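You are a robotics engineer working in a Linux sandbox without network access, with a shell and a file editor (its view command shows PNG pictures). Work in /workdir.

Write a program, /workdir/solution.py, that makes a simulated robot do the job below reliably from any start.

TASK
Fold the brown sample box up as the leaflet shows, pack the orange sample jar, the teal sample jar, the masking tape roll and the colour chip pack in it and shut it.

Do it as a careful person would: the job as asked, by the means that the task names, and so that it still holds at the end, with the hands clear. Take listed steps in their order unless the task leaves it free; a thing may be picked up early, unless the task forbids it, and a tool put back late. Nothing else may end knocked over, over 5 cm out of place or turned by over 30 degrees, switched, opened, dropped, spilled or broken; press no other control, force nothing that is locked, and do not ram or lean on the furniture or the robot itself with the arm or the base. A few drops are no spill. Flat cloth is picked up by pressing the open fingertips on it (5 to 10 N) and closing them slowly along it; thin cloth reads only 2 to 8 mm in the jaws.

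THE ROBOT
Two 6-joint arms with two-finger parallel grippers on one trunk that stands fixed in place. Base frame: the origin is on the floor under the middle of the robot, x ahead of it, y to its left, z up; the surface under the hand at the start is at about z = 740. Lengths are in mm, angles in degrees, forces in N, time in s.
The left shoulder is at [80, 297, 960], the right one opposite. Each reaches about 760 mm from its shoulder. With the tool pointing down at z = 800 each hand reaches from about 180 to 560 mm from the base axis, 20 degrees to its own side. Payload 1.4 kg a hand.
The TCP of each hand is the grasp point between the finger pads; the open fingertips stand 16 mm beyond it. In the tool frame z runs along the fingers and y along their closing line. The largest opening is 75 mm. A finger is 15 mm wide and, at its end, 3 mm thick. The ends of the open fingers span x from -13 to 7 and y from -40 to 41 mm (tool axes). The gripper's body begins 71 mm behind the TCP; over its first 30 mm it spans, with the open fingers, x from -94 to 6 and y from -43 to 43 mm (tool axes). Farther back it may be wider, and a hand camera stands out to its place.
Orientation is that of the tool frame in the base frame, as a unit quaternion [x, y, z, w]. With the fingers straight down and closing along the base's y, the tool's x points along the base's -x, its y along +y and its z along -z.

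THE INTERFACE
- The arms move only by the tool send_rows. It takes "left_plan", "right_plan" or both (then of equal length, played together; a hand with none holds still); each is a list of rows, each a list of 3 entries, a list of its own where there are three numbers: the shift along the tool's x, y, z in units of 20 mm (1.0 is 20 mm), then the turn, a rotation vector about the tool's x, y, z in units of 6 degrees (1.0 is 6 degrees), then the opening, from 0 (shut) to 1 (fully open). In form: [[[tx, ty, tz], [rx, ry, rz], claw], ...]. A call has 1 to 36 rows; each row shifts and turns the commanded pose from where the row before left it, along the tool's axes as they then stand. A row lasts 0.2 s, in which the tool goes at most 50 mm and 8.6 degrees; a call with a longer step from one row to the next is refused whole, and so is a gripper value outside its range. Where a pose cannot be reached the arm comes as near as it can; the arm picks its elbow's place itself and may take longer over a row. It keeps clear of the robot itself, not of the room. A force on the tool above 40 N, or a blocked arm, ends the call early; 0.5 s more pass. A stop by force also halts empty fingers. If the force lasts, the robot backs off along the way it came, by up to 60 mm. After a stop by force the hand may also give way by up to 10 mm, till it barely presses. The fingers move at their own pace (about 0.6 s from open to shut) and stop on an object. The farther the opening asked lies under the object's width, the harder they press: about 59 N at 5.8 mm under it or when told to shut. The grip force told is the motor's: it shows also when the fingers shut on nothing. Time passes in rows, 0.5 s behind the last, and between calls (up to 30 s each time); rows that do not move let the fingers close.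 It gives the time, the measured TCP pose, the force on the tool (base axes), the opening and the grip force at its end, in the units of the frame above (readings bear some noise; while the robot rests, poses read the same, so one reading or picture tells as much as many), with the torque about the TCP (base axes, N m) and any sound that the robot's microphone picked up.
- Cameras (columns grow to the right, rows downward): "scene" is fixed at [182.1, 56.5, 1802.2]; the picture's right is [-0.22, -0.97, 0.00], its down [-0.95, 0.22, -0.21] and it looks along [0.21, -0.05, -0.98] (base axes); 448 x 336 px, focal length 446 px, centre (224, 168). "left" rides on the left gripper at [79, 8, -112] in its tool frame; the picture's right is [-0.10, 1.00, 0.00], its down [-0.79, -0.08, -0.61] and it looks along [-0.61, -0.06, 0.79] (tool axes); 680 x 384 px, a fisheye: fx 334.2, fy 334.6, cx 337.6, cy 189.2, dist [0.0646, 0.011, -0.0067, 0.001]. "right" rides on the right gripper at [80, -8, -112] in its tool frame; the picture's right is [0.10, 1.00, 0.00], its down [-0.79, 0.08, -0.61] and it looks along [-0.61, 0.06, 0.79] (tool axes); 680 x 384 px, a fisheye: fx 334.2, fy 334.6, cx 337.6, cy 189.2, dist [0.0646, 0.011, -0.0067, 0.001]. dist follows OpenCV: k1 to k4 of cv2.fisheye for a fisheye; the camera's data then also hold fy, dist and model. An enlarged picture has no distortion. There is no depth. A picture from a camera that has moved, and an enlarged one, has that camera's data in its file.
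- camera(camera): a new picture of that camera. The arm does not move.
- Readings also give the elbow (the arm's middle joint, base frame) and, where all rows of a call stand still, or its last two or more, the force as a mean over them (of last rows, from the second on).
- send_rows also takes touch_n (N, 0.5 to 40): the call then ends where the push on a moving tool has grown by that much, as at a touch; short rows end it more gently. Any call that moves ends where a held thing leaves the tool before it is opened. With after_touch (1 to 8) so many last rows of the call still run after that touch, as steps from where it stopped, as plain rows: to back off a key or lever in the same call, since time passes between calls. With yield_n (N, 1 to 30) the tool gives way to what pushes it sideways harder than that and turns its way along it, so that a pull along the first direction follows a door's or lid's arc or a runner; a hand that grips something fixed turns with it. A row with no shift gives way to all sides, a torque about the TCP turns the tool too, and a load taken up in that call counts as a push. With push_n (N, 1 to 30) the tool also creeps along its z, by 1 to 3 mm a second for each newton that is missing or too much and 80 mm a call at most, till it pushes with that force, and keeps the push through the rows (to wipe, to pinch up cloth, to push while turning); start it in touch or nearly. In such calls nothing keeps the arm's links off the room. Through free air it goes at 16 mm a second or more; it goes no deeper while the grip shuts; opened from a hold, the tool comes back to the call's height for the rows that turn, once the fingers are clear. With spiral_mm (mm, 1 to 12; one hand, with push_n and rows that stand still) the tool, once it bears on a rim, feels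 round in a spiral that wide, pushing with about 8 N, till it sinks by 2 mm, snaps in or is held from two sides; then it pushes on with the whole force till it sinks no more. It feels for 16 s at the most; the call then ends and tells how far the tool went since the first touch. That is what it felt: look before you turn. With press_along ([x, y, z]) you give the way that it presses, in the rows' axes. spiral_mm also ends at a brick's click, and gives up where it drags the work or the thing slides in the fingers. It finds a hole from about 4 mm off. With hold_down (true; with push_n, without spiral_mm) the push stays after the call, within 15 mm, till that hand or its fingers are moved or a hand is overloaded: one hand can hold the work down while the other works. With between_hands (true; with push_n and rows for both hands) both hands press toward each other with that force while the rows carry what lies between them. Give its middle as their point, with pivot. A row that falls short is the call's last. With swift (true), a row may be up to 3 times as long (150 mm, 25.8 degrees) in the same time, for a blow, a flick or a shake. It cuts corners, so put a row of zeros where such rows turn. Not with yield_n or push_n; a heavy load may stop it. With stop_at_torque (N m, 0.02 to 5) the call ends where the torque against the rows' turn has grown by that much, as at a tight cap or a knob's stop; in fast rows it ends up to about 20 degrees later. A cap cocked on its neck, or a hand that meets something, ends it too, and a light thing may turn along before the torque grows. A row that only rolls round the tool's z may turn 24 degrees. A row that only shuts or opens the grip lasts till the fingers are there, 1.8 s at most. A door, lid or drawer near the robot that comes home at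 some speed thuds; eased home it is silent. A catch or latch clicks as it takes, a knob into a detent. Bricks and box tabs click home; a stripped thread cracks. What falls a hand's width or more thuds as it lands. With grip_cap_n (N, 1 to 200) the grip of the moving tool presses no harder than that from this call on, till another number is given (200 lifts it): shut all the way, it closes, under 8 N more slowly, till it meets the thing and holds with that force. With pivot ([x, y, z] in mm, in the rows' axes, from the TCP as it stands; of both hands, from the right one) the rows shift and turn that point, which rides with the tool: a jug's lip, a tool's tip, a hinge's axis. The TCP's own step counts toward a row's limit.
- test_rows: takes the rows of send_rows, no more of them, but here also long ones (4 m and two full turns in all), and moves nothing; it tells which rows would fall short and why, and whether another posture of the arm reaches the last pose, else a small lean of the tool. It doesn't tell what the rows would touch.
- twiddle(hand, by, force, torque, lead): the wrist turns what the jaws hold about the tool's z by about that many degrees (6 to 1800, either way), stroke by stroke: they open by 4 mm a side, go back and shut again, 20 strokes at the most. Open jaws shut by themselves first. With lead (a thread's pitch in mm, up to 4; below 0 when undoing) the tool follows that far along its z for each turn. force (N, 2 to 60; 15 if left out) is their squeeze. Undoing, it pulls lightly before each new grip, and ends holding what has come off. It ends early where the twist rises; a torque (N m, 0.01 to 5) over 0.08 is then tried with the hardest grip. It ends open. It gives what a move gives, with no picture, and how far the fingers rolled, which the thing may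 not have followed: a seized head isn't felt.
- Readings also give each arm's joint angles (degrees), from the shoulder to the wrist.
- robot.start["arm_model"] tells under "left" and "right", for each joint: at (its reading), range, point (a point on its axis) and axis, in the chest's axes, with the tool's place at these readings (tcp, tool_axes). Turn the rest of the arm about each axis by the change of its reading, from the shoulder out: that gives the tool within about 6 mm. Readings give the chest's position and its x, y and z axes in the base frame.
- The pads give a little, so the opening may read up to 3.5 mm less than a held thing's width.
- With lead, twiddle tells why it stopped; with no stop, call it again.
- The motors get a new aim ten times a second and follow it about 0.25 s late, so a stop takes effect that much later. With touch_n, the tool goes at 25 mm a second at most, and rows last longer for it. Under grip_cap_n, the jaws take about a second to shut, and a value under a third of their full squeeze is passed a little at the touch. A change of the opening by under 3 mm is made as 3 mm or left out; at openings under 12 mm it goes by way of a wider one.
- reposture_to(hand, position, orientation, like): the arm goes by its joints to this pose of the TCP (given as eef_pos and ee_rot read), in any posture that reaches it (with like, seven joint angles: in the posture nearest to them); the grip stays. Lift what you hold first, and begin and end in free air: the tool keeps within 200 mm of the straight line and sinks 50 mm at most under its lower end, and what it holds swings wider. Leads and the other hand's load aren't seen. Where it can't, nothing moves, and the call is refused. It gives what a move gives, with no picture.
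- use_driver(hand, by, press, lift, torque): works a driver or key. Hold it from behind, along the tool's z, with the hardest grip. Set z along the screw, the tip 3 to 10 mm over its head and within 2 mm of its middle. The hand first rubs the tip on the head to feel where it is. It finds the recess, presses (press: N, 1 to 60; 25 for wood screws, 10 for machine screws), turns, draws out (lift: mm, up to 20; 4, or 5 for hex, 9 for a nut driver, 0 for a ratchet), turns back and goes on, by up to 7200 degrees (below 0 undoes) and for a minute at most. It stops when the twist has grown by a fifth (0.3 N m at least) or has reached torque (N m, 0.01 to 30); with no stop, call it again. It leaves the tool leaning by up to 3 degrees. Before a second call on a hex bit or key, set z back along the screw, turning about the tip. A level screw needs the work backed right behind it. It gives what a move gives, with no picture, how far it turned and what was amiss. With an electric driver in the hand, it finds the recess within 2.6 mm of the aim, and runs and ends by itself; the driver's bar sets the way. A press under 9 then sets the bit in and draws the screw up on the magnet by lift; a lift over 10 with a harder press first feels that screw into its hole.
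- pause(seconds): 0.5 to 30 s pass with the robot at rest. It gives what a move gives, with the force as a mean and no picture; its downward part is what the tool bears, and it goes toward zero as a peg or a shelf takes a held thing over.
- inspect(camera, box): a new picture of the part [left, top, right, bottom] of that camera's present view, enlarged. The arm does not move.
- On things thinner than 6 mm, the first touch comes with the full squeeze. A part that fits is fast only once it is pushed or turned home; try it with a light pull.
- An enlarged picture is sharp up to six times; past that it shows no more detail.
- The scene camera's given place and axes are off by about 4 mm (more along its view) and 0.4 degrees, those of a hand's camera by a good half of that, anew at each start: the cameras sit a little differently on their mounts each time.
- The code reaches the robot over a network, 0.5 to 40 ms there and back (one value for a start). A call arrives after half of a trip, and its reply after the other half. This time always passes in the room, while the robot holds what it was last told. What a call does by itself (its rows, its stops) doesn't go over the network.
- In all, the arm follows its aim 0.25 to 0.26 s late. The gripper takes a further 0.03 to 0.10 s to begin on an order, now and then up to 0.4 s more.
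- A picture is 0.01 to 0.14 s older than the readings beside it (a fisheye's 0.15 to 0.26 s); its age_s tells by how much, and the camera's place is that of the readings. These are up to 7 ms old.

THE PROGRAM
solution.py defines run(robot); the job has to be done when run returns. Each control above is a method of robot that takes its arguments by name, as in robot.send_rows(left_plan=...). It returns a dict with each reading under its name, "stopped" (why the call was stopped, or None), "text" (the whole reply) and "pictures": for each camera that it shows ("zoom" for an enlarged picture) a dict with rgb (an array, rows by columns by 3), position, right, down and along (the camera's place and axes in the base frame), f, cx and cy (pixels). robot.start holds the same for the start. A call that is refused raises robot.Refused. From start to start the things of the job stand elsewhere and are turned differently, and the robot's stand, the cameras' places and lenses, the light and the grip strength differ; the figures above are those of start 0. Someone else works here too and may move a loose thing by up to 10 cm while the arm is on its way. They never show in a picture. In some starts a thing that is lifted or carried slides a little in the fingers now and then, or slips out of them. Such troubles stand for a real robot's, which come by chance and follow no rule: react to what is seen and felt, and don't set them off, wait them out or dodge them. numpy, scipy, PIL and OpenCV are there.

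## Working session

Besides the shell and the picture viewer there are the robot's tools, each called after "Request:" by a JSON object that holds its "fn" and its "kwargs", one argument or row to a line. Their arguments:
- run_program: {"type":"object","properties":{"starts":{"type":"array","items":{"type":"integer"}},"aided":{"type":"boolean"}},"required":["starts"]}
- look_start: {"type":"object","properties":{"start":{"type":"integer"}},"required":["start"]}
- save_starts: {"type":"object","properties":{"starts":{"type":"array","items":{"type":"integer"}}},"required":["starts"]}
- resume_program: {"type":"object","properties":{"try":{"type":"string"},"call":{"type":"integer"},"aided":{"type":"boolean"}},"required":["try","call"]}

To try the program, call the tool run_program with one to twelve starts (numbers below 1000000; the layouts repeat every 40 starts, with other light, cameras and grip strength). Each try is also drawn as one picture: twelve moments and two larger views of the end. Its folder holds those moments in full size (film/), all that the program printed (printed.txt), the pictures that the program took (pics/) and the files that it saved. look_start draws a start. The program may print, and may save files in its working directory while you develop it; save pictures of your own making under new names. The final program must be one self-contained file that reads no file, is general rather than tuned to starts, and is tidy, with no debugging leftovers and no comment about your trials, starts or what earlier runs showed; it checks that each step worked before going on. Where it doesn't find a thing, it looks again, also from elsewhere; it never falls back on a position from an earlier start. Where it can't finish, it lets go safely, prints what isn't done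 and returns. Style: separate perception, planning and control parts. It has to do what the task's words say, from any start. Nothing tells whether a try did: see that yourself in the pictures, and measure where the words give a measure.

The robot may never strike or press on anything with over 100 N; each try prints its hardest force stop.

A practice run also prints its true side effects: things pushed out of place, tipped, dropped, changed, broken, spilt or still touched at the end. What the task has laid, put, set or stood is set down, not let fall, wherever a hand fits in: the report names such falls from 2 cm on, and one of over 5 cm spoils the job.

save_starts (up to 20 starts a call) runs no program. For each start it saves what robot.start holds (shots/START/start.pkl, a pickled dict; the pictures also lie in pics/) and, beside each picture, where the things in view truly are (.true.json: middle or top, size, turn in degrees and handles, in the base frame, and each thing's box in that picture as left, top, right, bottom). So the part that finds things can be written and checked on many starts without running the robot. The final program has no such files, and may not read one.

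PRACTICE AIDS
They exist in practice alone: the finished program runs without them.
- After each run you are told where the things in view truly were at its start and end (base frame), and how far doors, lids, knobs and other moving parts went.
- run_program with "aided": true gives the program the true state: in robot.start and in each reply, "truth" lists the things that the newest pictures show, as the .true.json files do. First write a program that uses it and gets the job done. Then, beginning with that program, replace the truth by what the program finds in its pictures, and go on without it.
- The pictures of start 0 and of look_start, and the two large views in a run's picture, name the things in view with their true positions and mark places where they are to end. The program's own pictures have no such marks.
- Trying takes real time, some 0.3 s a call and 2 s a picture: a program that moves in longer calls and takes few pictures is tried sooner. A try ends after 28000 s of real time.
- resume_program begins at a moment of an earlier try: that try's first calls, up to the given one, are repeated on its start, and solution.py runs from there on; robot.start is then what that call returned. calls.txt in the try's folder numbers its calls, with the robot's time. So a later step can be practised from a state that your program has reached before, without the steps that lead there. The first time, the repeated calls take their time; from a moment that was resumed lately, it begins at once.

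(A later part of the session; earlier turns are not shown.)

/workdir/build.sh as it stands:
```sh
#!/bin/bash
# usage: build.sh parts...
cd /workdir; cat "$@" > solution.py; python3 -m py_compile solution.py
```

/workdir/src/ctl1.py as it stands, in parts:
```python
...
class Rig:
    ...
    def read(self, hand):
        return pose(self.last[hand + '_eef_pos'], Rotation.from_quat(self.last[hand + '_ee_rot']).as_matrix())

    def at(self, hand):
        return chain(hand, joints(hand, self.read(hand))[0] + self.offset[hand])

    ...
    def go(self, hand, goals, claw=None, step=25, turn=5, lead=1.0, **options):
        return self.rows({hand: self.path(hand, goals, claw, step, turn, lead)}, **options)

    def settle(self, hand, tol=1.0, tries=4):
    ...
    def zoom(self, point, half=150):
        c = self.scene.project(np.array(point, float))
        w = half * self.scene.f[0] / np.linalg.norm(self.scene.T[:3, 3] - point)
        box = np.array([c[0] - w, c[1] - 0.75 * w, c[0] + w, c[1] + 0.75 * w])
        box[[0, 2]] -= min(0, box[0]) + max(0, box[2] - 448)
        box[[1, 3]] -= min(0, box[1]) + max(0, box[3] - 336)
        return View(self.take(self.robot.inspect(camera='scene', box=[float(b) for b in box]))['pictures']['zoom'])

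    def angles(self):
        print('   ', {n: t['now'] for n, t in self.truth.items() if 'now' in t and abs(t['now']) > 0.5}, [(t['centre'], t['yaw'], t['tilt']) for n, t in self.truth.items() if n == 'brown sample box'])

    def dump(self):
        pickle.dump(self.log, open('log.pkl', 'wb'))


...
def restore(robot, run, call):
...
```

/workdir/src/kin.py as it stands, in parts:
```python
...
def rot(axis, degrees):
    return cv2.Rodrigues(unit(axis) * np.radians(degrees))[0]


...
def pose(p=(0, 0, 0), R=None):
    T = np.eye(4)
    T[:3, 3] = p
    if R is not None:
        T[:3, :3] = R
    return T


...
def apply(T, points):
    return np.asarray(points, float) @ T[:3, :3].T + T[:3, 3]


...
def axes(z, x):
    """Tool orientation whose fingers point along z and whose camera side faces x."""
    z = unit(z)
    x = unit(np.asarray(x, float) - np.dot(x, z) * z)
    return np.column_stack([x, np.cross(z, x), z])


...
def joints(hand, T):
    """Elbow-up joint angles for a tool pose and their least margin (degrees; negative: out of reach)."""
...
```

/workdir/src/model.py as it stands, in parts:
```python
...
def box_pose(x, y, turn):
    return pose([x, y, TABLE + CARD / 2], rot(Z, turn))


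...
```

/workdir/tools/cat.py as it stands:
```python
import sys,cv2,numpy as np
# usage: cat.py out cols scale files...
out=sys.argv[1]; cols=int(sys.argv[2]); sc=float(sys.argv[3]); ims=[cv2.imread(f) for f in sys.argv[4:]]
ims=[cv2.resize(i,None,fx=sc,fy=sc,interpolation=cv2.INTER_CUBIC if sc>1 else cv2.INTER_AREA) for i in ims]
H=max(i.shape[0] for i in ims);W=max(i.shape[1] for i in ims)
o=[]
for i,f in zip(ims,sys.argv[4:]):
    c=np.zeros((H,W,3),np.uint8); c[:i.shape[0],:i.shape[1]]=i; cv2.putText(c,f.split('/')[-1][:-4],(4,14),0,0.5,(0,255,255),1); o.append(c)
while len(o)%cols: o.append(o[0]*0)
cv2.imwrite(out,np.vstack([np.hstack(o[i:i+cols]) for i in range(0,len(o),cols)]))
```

Request:
{"fn": "resume_program", "kwargs": {
  "try": "011_start17",
  "call": 135,
  "aided": true
}}

```text
start 17: the program ran to its end; ended at 213 s after 33 calls; force stops 0; side effects: sample box front is still touched; picture: runs/012_start17/film.png
truly, at the start (base frame, mm): brown sample box middle [404.0, -114.0, 741.0], turned -171.0 degrees; orange sample jar middle [305.0, 228.0, 759.0], turned -87.0 degrees; brown sample box inside top [404.0, -115.0, 743.0], turned -171.0 degrees; teal sample jar middle [309.0, 152.0, 759.0], turned -87.0 degrees; masking tape roll middle [395.0, 231.0, 753.0], turned -177.0 degrees; colour chip pack middle [399.0, 155.0, 753.0], turned -87.0 degrees; brown sample box right front ear middle [270.0, -21.0, 741.0], turned to -0.0 degrees (shut 90.0, open 0.0); picking tray middle [355.0, 193.0, 747.0], turned -87.0 degrees; brown sample box right side middle [287.0, -132.0, 741.0], turned to -0.0 degrees (shut 90.0, open 0.0); brown sample box front wall middle [386.0, -2.0, 741.0], turned to -0.0 degrees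 (shut 90.0, open 0.0); brown sample box wall top middle [382.0, 28.0, 741.0], turned to 0.0 degrees (shut 90.0, open 0.0); brown sample box inner wall middle [377.0, 57.0, 741.0], turned to 0.0 degrees (shut 90.0, open 0.0); folded teal t-shirt middle [364.0, 478.0, 792.0], turned -90.0 degrees; brown sample box right back ear middle [305.0, -243.0, 741.0], turned to 0.0 degrees (shut 90.0, open 0.0); folded teal t-shirt middle [377.0, 477.0, 771.0], turned -89.0 degrees; folded teal t-shirt middle [368.0, 480.0, 750.0], turned -91.0 degrees
truly, at the end (base frame, mm): brown sample box middle [480.0, -133.0, 742.0], turned -175.0 degrees; orange sample jar middle [305.0, 228.0, 759.0], turned -87.0 degrees; brown sample box inside top [481.0, -134.0, 743.0], turned -175.0 degrees; teal sample jar middle [309.0, 152.0, 759.0], turned -87.0 degrees; masking tape roll middle [395.0, 231.0, 753.0], turned -177.0 degrees; colour chip pack middle [399.0, 155.0, 753.0], turned -87.0 degrees; brown sample box front wall middle [470.0, -20.0, 741.0], turned to -0.0 degrees (shut 90.0, open 0.0); brown sample box wall top middle [467.0, 10.0, 742.0], turned to 0.3 degrees (shut 90.0, open 0.0); brown sample box right side middle [364.0, -144.0, 748.0], turned to 14.7 degrees (shut 90.0, open 0.0); brown sample box inner wall middle [464.0, 39.0, 742.0], turned to 0.0 degrees (shut 90.0, open 0.0); brown sample box left front ear middle [587.0, -9.0, 742.0], turned to 0.1 degrees (shut 90.0, open 0.0); brown sample box right back ear middle [375.0, -256.0, 748.0], turned to 0.0 degrees (shut 90.0, open 0.0); brown sample box left side middle [598.0, -121.0, 742.0], turned to 0.0 degrees (shut 90.0, open 0.0); brown sample box back wall middle [491.0, -245.0, 742.0], turned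 to -0.0 degrees (shut 90.0, open 0.0); brown sample box right front ear middle [353.0, -32.0, 749.0], turned to 1.3 degrees (shut 90.0, open 0.0); brown sample box right lid wing middle [395.0, -367.0, 742.0], turned to 0.0 degrees (shut 90.0, open 0.0)
truly, parts that move: brown sample box right front ear turns from 90 (shut) to 0 (open) degrees: -0 at the start, -0 to 1.6 on the way, 1.3 at the end; brown sample box right side turns from 90 (shut) to 0 (open) degrees: -0 at the start, -0 to 36.3 on the way, 14.7 at the end; brown sample box front wall turns from 90 (shut) to 0 (open) degrees: -0 at the start, -0 to 3 on the way, -0 at the end; brown sample box wall top turns from 90 (shut) to 0 (open) degrees: 0 at the start, 0 to 0.3 on the way, 0.3 at the end; brown sample box inner wall turns from 90 (shut) to 0 (open) degrees: 0 at the start, 0 to 0 on the way, 0 at the end; brown sample box right back ear turns from 90 (shut) to 0 (open) degrees: 0 at the start, 0 to 0 on the way, 0 at the end; brown sample box back wall turns from 90 (shut) to 0 (open) degrees: 0 at the start, -3.4 to 0 on the way, -0 at the end; brown sample box right lid wing turns from 90 (shut) to 0 (open) degrees: 0 at the start, 0 to 0 on the way, 0 at the end
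.2  0.3] F [-0.4 -0.3 -4.4] w 0.0 40.4
    {'right side': 13.1} [([466.0, -122.0, 749.0], -177.0, 3)]
{'name': 'brown sample box', 'centre': [466.0, -122.0, 749.0], 'size': [183.0, 173.0, 3.0], 'yaw': -177.0, 'tilt': 3, 'foot_top_z': [743.0, 755.0]}
lift r t 166.3 at [ 319.2 -181.3  787.1] off [ 0.6 -1.6 -1. ] rot [0.  0.3 0.2] F [-0.6 -0.1 -4. ] w 0.0 40.6
    {'right side': 13.1} [([466.0, -122.0, 755.0], -177.0, 5)]
{'name': 'brown sample box', 'centre': [466.0, -122.0, 755.0], 'size': [183.0, 173.0, 3.0], 'yaw': -177.0, 'tilt': 5, 'foot_top_z': [745.0, 765.0]}
    {'right side': 13.1} [([466.0, -123.0, 742.0], -176.0, 0)]
hold l t 172.6 at [498.2 -10.8 751.4] off [ 6.5 -4.9 29.6] rot [-0.8 -1.5 -0.2] F [-2.8  2.8 11.6] w 0.0 43.8
arc60 r t 174.7 at [ 333.5 -191.4  778.1] off [-12.2 -10.   -9.7] rot [-1.9  2.9 -0.1] F [-1.6 -0.2 -5.1] w 0.0 40.7
    {'front wall': 3.0, 'right side': 22.1, 'left front ear': 2.9, 'right front ear': 1.6, 'back wall': -3.4} [([478.0, -131.0, 746.0], -175.0, 3)]
back10 r t 176.9 at [ 325.5 -187.6  755.1] off [-3.5 -5.1 -3.5] rot [-0.7  0.7 -0.1] F [-1.2 -0.7  4.8] w 0.0 40.7
    {'right side': 15.0, 'right front ear': 1.4} [([478.0, -131.0, 742.0], -175.0, 0)]
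arc90 r t 179.7 at [ 366.3 -178.7  796.3] off [1.2 1.3 1.7] rot [ 0.4 -0.4  0.2] F [-3.  -1.   1.1] w 0.0 40.7
    {'right side': 14.7, 'right front ear': 1.3} [([480.0, -132.0, 742.0], -175.0, 0)]
back40 r t 181.8 at [ 335.3 -186.5  774.3] off [-0.6 -4.4 -3.7] rot [-0.2  0.9  0.1] F [0.3 0.3 2.1] w 0.0 40.4
    {'right side': 14.7, 'right front ear': 1.3} [([480.0, -132.0, 742.0], -175.0, 0)]
arc115 r t 185.2 at [ 387.8 -177.8  793.3] off [-0.8  0.7 -1.4] rot [0.  0.5 0.5] F [-3.8 -1.6  1.2] w 0.0 40.5
    {'right side': 14.7, 'right front ear': 1.3} [([480.0, -132.0, 742.0], -175.0, 0)]
back65 r t 187.4 at [ 353.6 -181.8  789.5] off [-1.4 -1.  -2.8] rot [-0.   0.6 -0.2] F [ 3.2  1.7 -1.5] w 0.0 40.3
    {'right side': 14.7, 'right front ear': 1.3} [([480.0, -132.0, 742.0], -175.0, 0)]
arc140 r t 189.9 at [ 402.7 -176.   783.8] off [-0.8  1.5 -1.5] rot [-0.   0.2  0.5] F [-3.9 -1.9  1.3] w 0.0 41.4
    {'right side': 14.7, 'right front ear': 1.3} [([480.0, -132.0, 742.0], -175.0, 0)]
back90 r t 192.1 at [ 369.6 -181.4  793.6] off [-1.8 -1.7 -3.6] rot [ 0.2  0.5 -0.2] F [ 4.7  0.9 -1.8] w 0.0 40.7
    {'right side': 14.7, 'right front ear': 1.3} [([480.0, -132.0, 742.0], -175.0, 0)]
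    {'right side': 14.7, 'right front ear': 1.3} [([480.0, -133.0, 742.0], -175.0, 0)]
```

```bash
cd /workdir
cat > tools/reach.py <<'E'
exec(open('/workdir/tools/dev.py').read())
def tip_pose(tip,R,y=0.): return pose(np.asarray(tip,float)-R@np.array([0,y,16.]),R)
def maxroll(hand,B,tip,inward):
    inward=np.array([*inward,0.]);best=-9
    for sx in (1,-1):
        x=sx*np.cross(Z,inward);R0=axes(-Z,x);s=np.sign(R0[:,1]@inward);ok=-9
        for r in (-3,10,20,25,30,35,40,45):
            T=B@tip_pose([*tip,1.5],rot(np.cross(Z,inward),r)@R0,s*32)
            if joints(hand,T)[1]<3 or (r==-3 and joints(hand,pose([0,0,70])@T)[1]<2): break
            ok=r
        best=max(best,ok)
    return best
ops={'near':((-78,0),(1,0)),'far':((78,0),(-1,0)),'inner':((0,130),(0,-1)),'front':((0,75),(0,-1)),'flap':((0,-285),(0,1)),'nw':((-70,-238),(1,0)),'fw':((70,-238),(-1,0))}
print(list(ops))
for th in (-30,-15,0,15,30):
  for y in (-120,-200,-300):
    print(th,y,' | '.join(str(x)+':'+' '.join('%2d'%maxroll('right',box_pose(x,y,th),*o) for o in ops.values()) for x in (280,340,400,450)))
E
python3 tools/reach.py
```

```text
['near', 'far', 'inner', 'front', 'flap', 'nw', 'fw']
-30 -120 280:45 45 45 45 45 -9 25 | 340:45 45 45 45 45 -9 40 | 400:45 45 -9 45 45 45 45 | 450:40 -9 -9 -3 45 45 45
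-30 -200 280:45 45 45 45 45 -9 35 | 340:45 45 45 45 45 -9 40 | 400:45 45 45 45 45 45 45 | 450:40 -9 -9 -9 45 45 45
-30 -300 280:45 45 45 45 45 45 45 | 340:45 45 45 45 45 45 45 | 400:45 45 45 45 45 45 45 | 450:40 45 -9 45 45 45 45
-15 -120 280:45 45 45 45 45 -9 35 | 340:45 45 45 45 45 45 45 | 400:45 45 -9 45 45 45 45 | 450:35 -9 -9 -9 45 45 45
-15 -200 280:45 45 45 45 45 45 45 | 340:45 45 45 45 45 45 45 | 400:45 45 45 45 45 45 45 | 450:40 45 -9 45 45 45 45
-15 -300 280:45 45 45 45 45 45 45 | 340:45 45 45 45 45 45 45 | 400:45 45 45 45 45 45 45 | 450:40 45 45 45 45 40 45
0 -120 280:45 45 45 45 45 45 45 | 340:45 45 45 45 45 45 45 | 400:40 45 -9 45 45 45 45 | 450:35 -9 -9 -9 45 40 45
0 -200 280:45 45 45 45 45 45 45 | 340:45 45 45 45 45 45 45 | 400:45 45 45 45 45 45 45 | 450:40 45 45 45 45 35 45
0 -300 280:-9 45 45 45 45 45 45 | 340:45 45 45 45 45 45 45 | 400:45 45 45 45 45 35 10 | 450:40 45 45 45 -9 30 -9
15 -120 280:45 45 45 45 45 45 45 | 340:45 45 45 45 45 45 45 | 400:40 45 45 45 45 40 45 | 450:35 -9 -9 45 -9 30 -9
15 -200 280:45 45 45 45 45 45 45 | 340:45 45 45 45 45 45 45 | 400:45 45 45 45 45 35 45 | 450:35 -9 45 45 -9 25 -9
15 -300 280:45 45 45 45 45 45 45 | 340:45 45 45 45 45 40 -9 | 400:45 45 45 45 -9 30 -9 | 450:40 45 45 45 -9 20 -9
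30 -120 280:45 45 45 45 45 45 45 | 340:45 45 45 45 45 40 45 | 400:40 45 45 45 -9 25 -9 | 450:35 -9 45 45 -9 20 -9
30 -200 280:45 45 45 45 45 45 45 | 340:45 45 45 45 45 40 -9 | 400:45 45 45 45 -9 25 -9 | 450:40 45 45 45 -9 10 -9
30 -300 280:45 45 45 45 45 45 45 | 340:45 45 45 45 10 35 -9 | 400:45 45 45 45 -9 10 -9 | 450:40 45 45 45 -9 -9 -9
```

```bash
cd /workdir; cat > exp/pinch.py <<'E'

class Pinch:
    def __init__(self, g, B, tip, inward, cam, hand='right'):
        self.g, self.hand = g, hand
        self.n = B[:3, :3] @ np.array([*inward, 0.])
        self.p = apply(B, [*tip, 1.5])
        self.R0 = axes(-Z, B[:3, :3] @ np.array([*cam, 0.]))
        self.s = np.sign(self.R0[:, 1] @ self.n)
    def T(self, z, roll, w=75, shift=0):
        return tip_pose(self.p + z * Z + shift * self.n, rot(np.cross(Z, self.n), roll) @ self.R0, self.s * w / 2)
    def where(self):
        A = self.g.at(self.hand); w = self.g.last[self.hand + '_width']
        t = apply(A, [0, self.s * w / 2, 16]) - self.p
        return 'inner tip %.1f %.1f roll %.1f w %.1f grip %.1f F' % (t @ self.n, t[2], np.degrees(np.arctan2(-A[:3, 2] @ self.n, -A[2, 2])), w, self.g.last[self.hand + '_finger_force']), self.g.last[self.hand + '_ft_force']
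E
cat > exp/e8.py <<'E'

def run(robot):
    g = restore(robot,'007',57); h='right'
    B=box_pose(407,-122,9)
    P=Pinch(g,B,(-76,-10),(1,0),(0,-1)); T=P.T
    def z(tag): print(tag,*P.where(),end=''); g.zoom(apply(B,[-100,-10,20]),110); g.angles()
    depth=27; r0=-3
    g.go(h,[T(40,r0),T(6,r0)],claw=1); g.settle(h,1.5)
    g.go(h,[T(-depth,r0)]*2,step=8,lead=0)
    for cap,rolls in ((20,(5,12,20)),(20,(15,28,40)),(20,(15,25,35)),(20,(15,25,35))):
        print('CYCLE')
        g.go(h,[T(-depth,r0,62)]*5,claw=0,grip_cap_n=cap,lead=0); z('close')
        for r in rolls:
            w=g.last['right_width']
            g.go(h,[T(-depth-r/4,r,max(w-4,0))]*2,turn=3,lead=0); z('roll')
        g.go(h,[T(-depth*.7,r,75)]*3+[T(-depth,r0,75)],claw=1,lead=0,turn=4); z('free')
    g.dump()
E
./build.sh src/kin.py src/model.py src/ctl1.py exp/pinch.py exp/e8.py
```

```text
(no output)
```

Request:
{"fn": "resume_program", "kwargs": {
  "try": "007_start17",
  "call": 57,
  "aided": true
}}

```text
start 17: the program ran to its end; ended at 131 s after 45 calls; force stops 1, the hardest at 40 N; side effects: packing is still touched; picture: runs/013_start17/film.png
truly, at the start (base frame, mm): brown sample box middle [404.0, -114.0, 741.0], turned -171.0 degrees; orange sample jar middle [305.0, 228.0, 759.0], turned -87.0 degrees; brown sample box inside top [404.0, -115.0, 743.0], turned -171.0 degrees; teal sample jar middle [309.0, 152.0, 759.0], turned -87.0 degrees; masking tape roll middle [395.0, 231.0, 753.0], turned -177.0 degrees; colour chip pack middle [399.0, 155.0, 753.0], turned -87.0 degrees; brown sample box right front ear middle [270.0, -21.0, 741.0], turned to -0.0 degrees (shut 90.0, open 0.0); picking tray middle [355.0, 193.0, 747.0],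 turned -87.0 degrees; brown sample box right side middle [287.0, -132.0, 741.0], turned to -0.0 degrees (shut 90.0, open 0.0); brown sample box front wall middle [386.0, -2.0, 741.0], turned to -0.0 degrees (shut 90.0, open 0.0); brown sample box wall top middle [382.0, 28.0, 741.0], turned to 0.0 degrees (shut 90.0, open 0.0); brown sample box inner wall middle [377.0, 57.0, 741.0], turned to 0.0 degrees (shut 90.0, open 0.0); folded teal t-shirt middle [364.0, 478.0, 792.0], turned -90.0 degrees; brown sample box right back ear middle [305.0, -243.0, 741.0], turned to 0.0 degrees (shut 90.0, open 0.0); folded teal t-shirt middle [377.0, 477.0, 771.0], turned -89.0 degrees; folded teal t-shirt middle [368.0, 480.0, 750.0], turned -91.0 degrees
truly, at the end (base frame, mm): brown sample box middle [478.0, -119.0, 742.0], turned -175.0 degrees; orange sample jar middle [305.0, 228.0, 759.0], turned -87.0 degrees; brown sample box inside top [478.0, -120.0, 743.0], turned -175.0 degrees; teal sample jar middle [309.0, 152.0, 759.0], turned -87.0 degrees; masking tape roll middle [395.0, 231.0, 753.0], turned -177.0 degrees; colour chip pack middle [399.0, 155.0, 753.0], turned -87.0 degrees; brown sample box right side middle [360.0, -128.0, 743.0], turned to 3.2 degrees (shut 90.0, open 0.0); brown sample box right back ear middle [369.0, -240.0, 743.0], turned to 0.0 degrees (shut 90.0, open 0.0); picking tray middle [355.0, 193.0, 747.0], turned -87.0 degrees; brown sample box right front ear middle [351.0, -16.0, 743.0], turned to 0.0 degrees (shut 90.0, open 0.0); brown sample box right lid wing middle [389.0, -351.0, 742.0], turned to 0.0 degrees (shut 90.0, open 0.0); brown sample box back wall middle [487.0, -231.0, 742.0], turned to -0.0 degrees (shut 90.0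, open 0.0); brown sample box front wall middle [468.0, -6.0, 742.0], turned to 0.0 degrees (shut 90.0, open 0.0); brown sample box wall top middle [466.0, 24.0, 742.0], turned to 0.0 degrees (shut 90.0, open 0.0); brown sample box inner wall middle [464.0, 53.0, 742.0], turned to 0.0 degrees (shut 90.0, open 0.0); brown sample box lid middle [496.0, -339.0, 741.0], turned to 0.0 degrees (shut 90.0, open 0.0)
truly, parts that move: brown sample box right front ear turns from 90 (shut) to 0 (open) degrees: -0 at the start, -0 to -0 on the way, 0 at the end; brown sample box right side turns from 90 (shut) to 0 (open) degrees: -0 at the start, -0 to 18.3 on the way, 3.2 at the end; brown sample box front wall turns from 90 (shut) to 0 (open) degrees: -0 at the start, -0 to 0.1 on the way, 0 at the end; brown sample box wall top turns from 90 (shut) to 0 (open) degrees: 0 at the start, 0 to 0 on the way, 0 at the end; brown sample box inner wall turns from 90 (shut) to 0 (open) degrees: 0 at the start, 0 to 0 on the way, 0 at the end; brown sample box right back ear turns from 90 (shut) to 0 (open) degrees: 0 at the start, 0 to 0 on the way, 0 at the end; brown sample box right lid wing turns from 90 (shut) to 0 (open) degrees: 0 at the start, 0 to 0 on the way, 0 at the end; brown sample box lid turns from 90 (shut) to 0 (open) degrees: -0 at the start, -0 to -0 on the way, 0 at the end
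dings are from after the stop); the commanded pose is now the measured one
roll inner tip -9.6 0.4 roll -0.5 w 50.5 grip 3.6 F [1.4, 2.2, 1.7]    {'right side': 6.3} [([416.0, -121.0, 741.0], -171.0, 0)]
   !! stops so far: 1, the hardest at 40 N
roll inner tip -19.2 2.3 roll 10.9 w 27.0 grip 0.0 F [-3.7, -1.7, 1.0]    {'right side': 4.6} [([423.0, -119.0, 742.0], -172.0, 0)]
   !! stops so far: 1, the hardest at 40 N
roll inner tip -19.2 2.6 roll 23.1 w 0.0 grip 0.8 F [-4.5, -1.3, 1.2]    {'right side': 3.5} [([426.0, -120.0, 742.0], -173.0, 0)]
   !! stops so far: 1, the hardest at 40 N
free inner tip -26.1 16.2 roll -14.7 w 74.5 grip 0.0 F [-6.4, 2.0, 33.3]    {'right side': 3.4} [([429.0, -123.0, 742.0], -173.0, 0)]
CYCLE
   !! stops so far: 1, the hardest at 40 N
close inner tip -46.3 8.5 roll -12.5 w 52.1 grip 2.2 F [-12.0, 1.1, 32.1]    {'right side': 3.4} [([429.0, -123.0, 742.0], -173.0, 0)]
   !! stops so far: 1, the hardest at 40 N
roll inner tip -25.0 1.4 roll -1.5 w 25.5 grip 0.1 F [-3.1, -1.7, 1.7]    {'right side': 4.8} [([461.0, -120.0, 742.0], -178.0, 0)]
   !! stops so far: 1, the hardest at 40 N
roll inner tip -21.8 1.5 roll 8.2 w 0.0 grip 27.7 F [-3.9, -1.4, 0.8]    {'right side': 4.2} [([462.0, -119.0, 742.0], -177.0, 0)]
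   !! stops so far: 1, the hardest at 40 N
roll inner tip -17.4 1.0 roll 19.6 w 0.0 grip 28.2 F [-5.8, -1.8, 1.2]    {'right side': 3.1} [([465.0, -120.0, 742.0], -177.0, 0)]
   !! stops so far: 1, the hardest at 40 N
free inner tip -25.6 16.4 roll -14.8 w 74.9 grip 0.2 F [-7.9, 3.0, 34.2]    {'right side': 3.4} [([473.0, -118.0, 742.0], -175.0, 0)]
CYCLE
   !! stops so far: 1, the hardest at 40 N
close inner tip -44.2 9.3 roll -12.9 w 54.3 grip 1.5 F [-12.4, 2.1, 33.3]    {'right side': 3.4} [([473.0, -118.0, 742.0], -175.0, 0)]
   !! stops so far: 1, the hardest at 40 N
roll inner tip -25.1 2.0 roll -1.7 w 22.0 grip 0.0 F [-2.6, -1.3, 1.3]    {'right side': 3.4} [([473.0, -118.0, 742.0], -175.0, 0)]
   !! stops so far: 1, the hardest at 40 N
roll inner tip -18.0 2.1 roll 8.1 w 0.0 grip 27.4 F [-2.3, -2.3, 1.6]    {'right side': 3.4} [([473.0, -118.0, 742.0], -175.0, 0)]
   !! stops so far: 1, the hardest at 40 N
roll inner tip -9.3 -0.9 roll 18.1 w 0.0 grip 27.7 F [-4.4, -2.3, 1.7]    {'right side': 3.2} [([473.0, -118.0, 742.0], -175.0, 0)]
   !! stops so far: 1, the hardest at 40 N
free inner tip -24.0 16.7 roll -15.1 w 74.9 grip 0.1 F [-6.8, 3.2, 33.4]    {'right side': 3.2} [([478.0, -119.0, 742.0], -175.0, 0)]
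```

```bash
cd /workdir; d=$(ls -d runs/* | tail -1); head -8 $d/printed.txt; python3 tools/cat.py tmp/a.png 5 0.8 $(ls $d/pics/*zoom.png | head -20)
```

```text
CYCLE
close inner tip -2.6 -0.9 roll -2.6 w 66.9 grip 15.8 F [-7.1, -0.8, 23.1]    {} [([406.0, -122.0, 741.0], -171.0, 0)]
roll inner tip -2.7 -1.2 roll 4.3 w 66.5 grip 16.5 F [-8.6, 0.1, 19.3]    {'right side': 8.7} [([406.0, -122.0, 741.0], -171.0, 0)]
roll inner tip -6.8 -1.0 roll 12.3 w 61.6 grip 8.9 F [-5.2, 1.6, 14.3]    {'right side': 18.2} [([406.0, -122.0, 741.0], -171.0, 0)]
roll inner tip -15.0 -0.7 roll 20.5 w 36.5 grip 0.0 F [-3.9, 0.3, 11.9]    {'right side': 3.7} [([406.0, -121.0, 741.0], -171.0, 0)]
free inner tip -13.5 -1.2 roll -0.6 w 74.1 grip 0.0 F [-7.4, 2.9, 24.6]    {'right side': 3.7} [([408.0, -121.0, 741.0], -171.0, 0)]
CYCLE
close inner tip -12.4 -1.6 roll -2.8 w 53.2 grip 8.8 F [-8.9, 1.4, 20.6]    {'right side': 3.8} [([410.0, -121.0, 741.0], -171.0, 0)]
```

View /workdir/tmp/a.png

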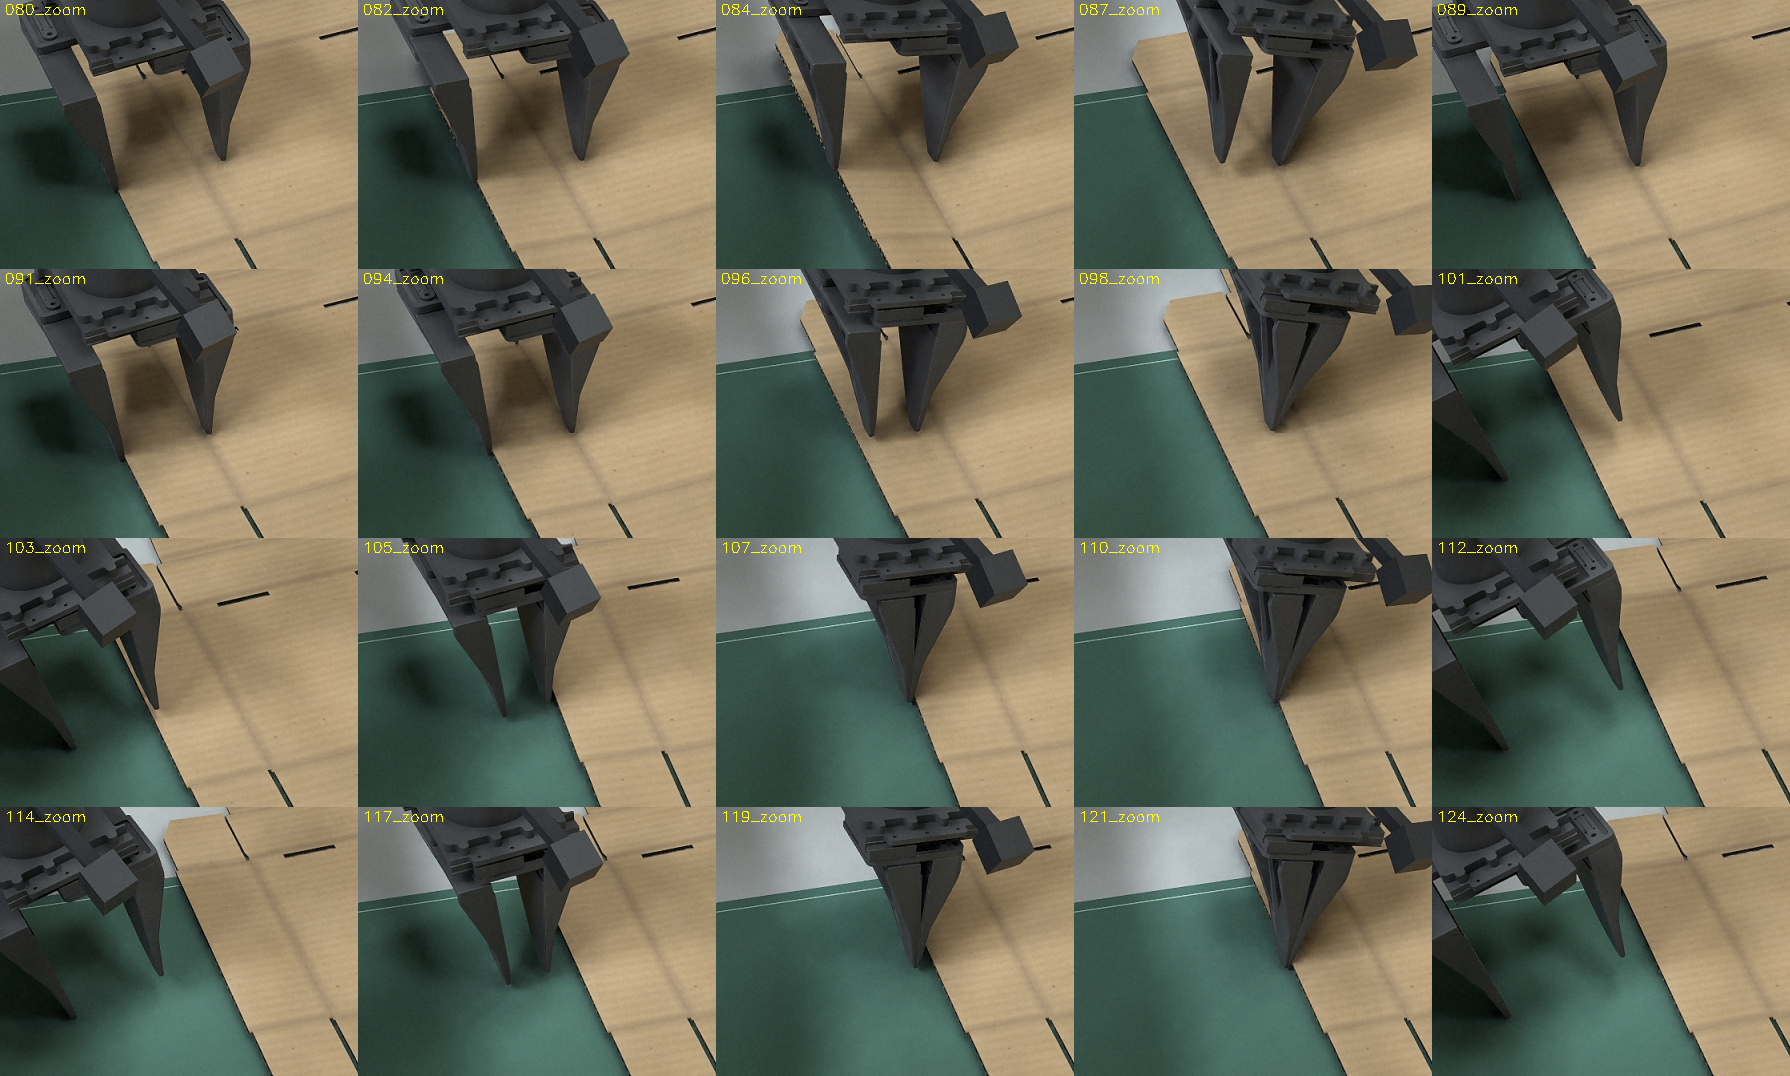

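```bash
cd /workdir && ls && cat build.sh && wc -l src/*.py exp/*.py tools/*.py
```

```text
__pycache__
build.sh
exp
pics
runs
shots
solution.py
src
start0
tmp
tools
#!/bin/bash
# usage: build.sh parts...
cd /workdir; cat "$@" > solution.py; python3 -m py_compile solution.py
   70 src/ctl0.py
  133 src/ctl1.py
  101 src/kin.py
   85 src/model.py
   29 exp/e1.py
   32 exp/e2.py
   34 exp/e3.py
   20 exp/e4.py
   21 exp/e5.py
   20 exp/e6.py
   26 exp/e7.py
   17 exp/e8.py
   46 exp/flatfit.py
   14 exp/pinch.py
   58 tools/cal1.py
   35 tools/cal2.py
   24 tools/cal3.py
   10 tools/cat.py
   24 tools/dev.py
   12 tools/kp.py
   17 tools/reach.py
   24 tools/rect.py
   10 tools/sheet.py
    9 tools/tk.py
  871 total
```

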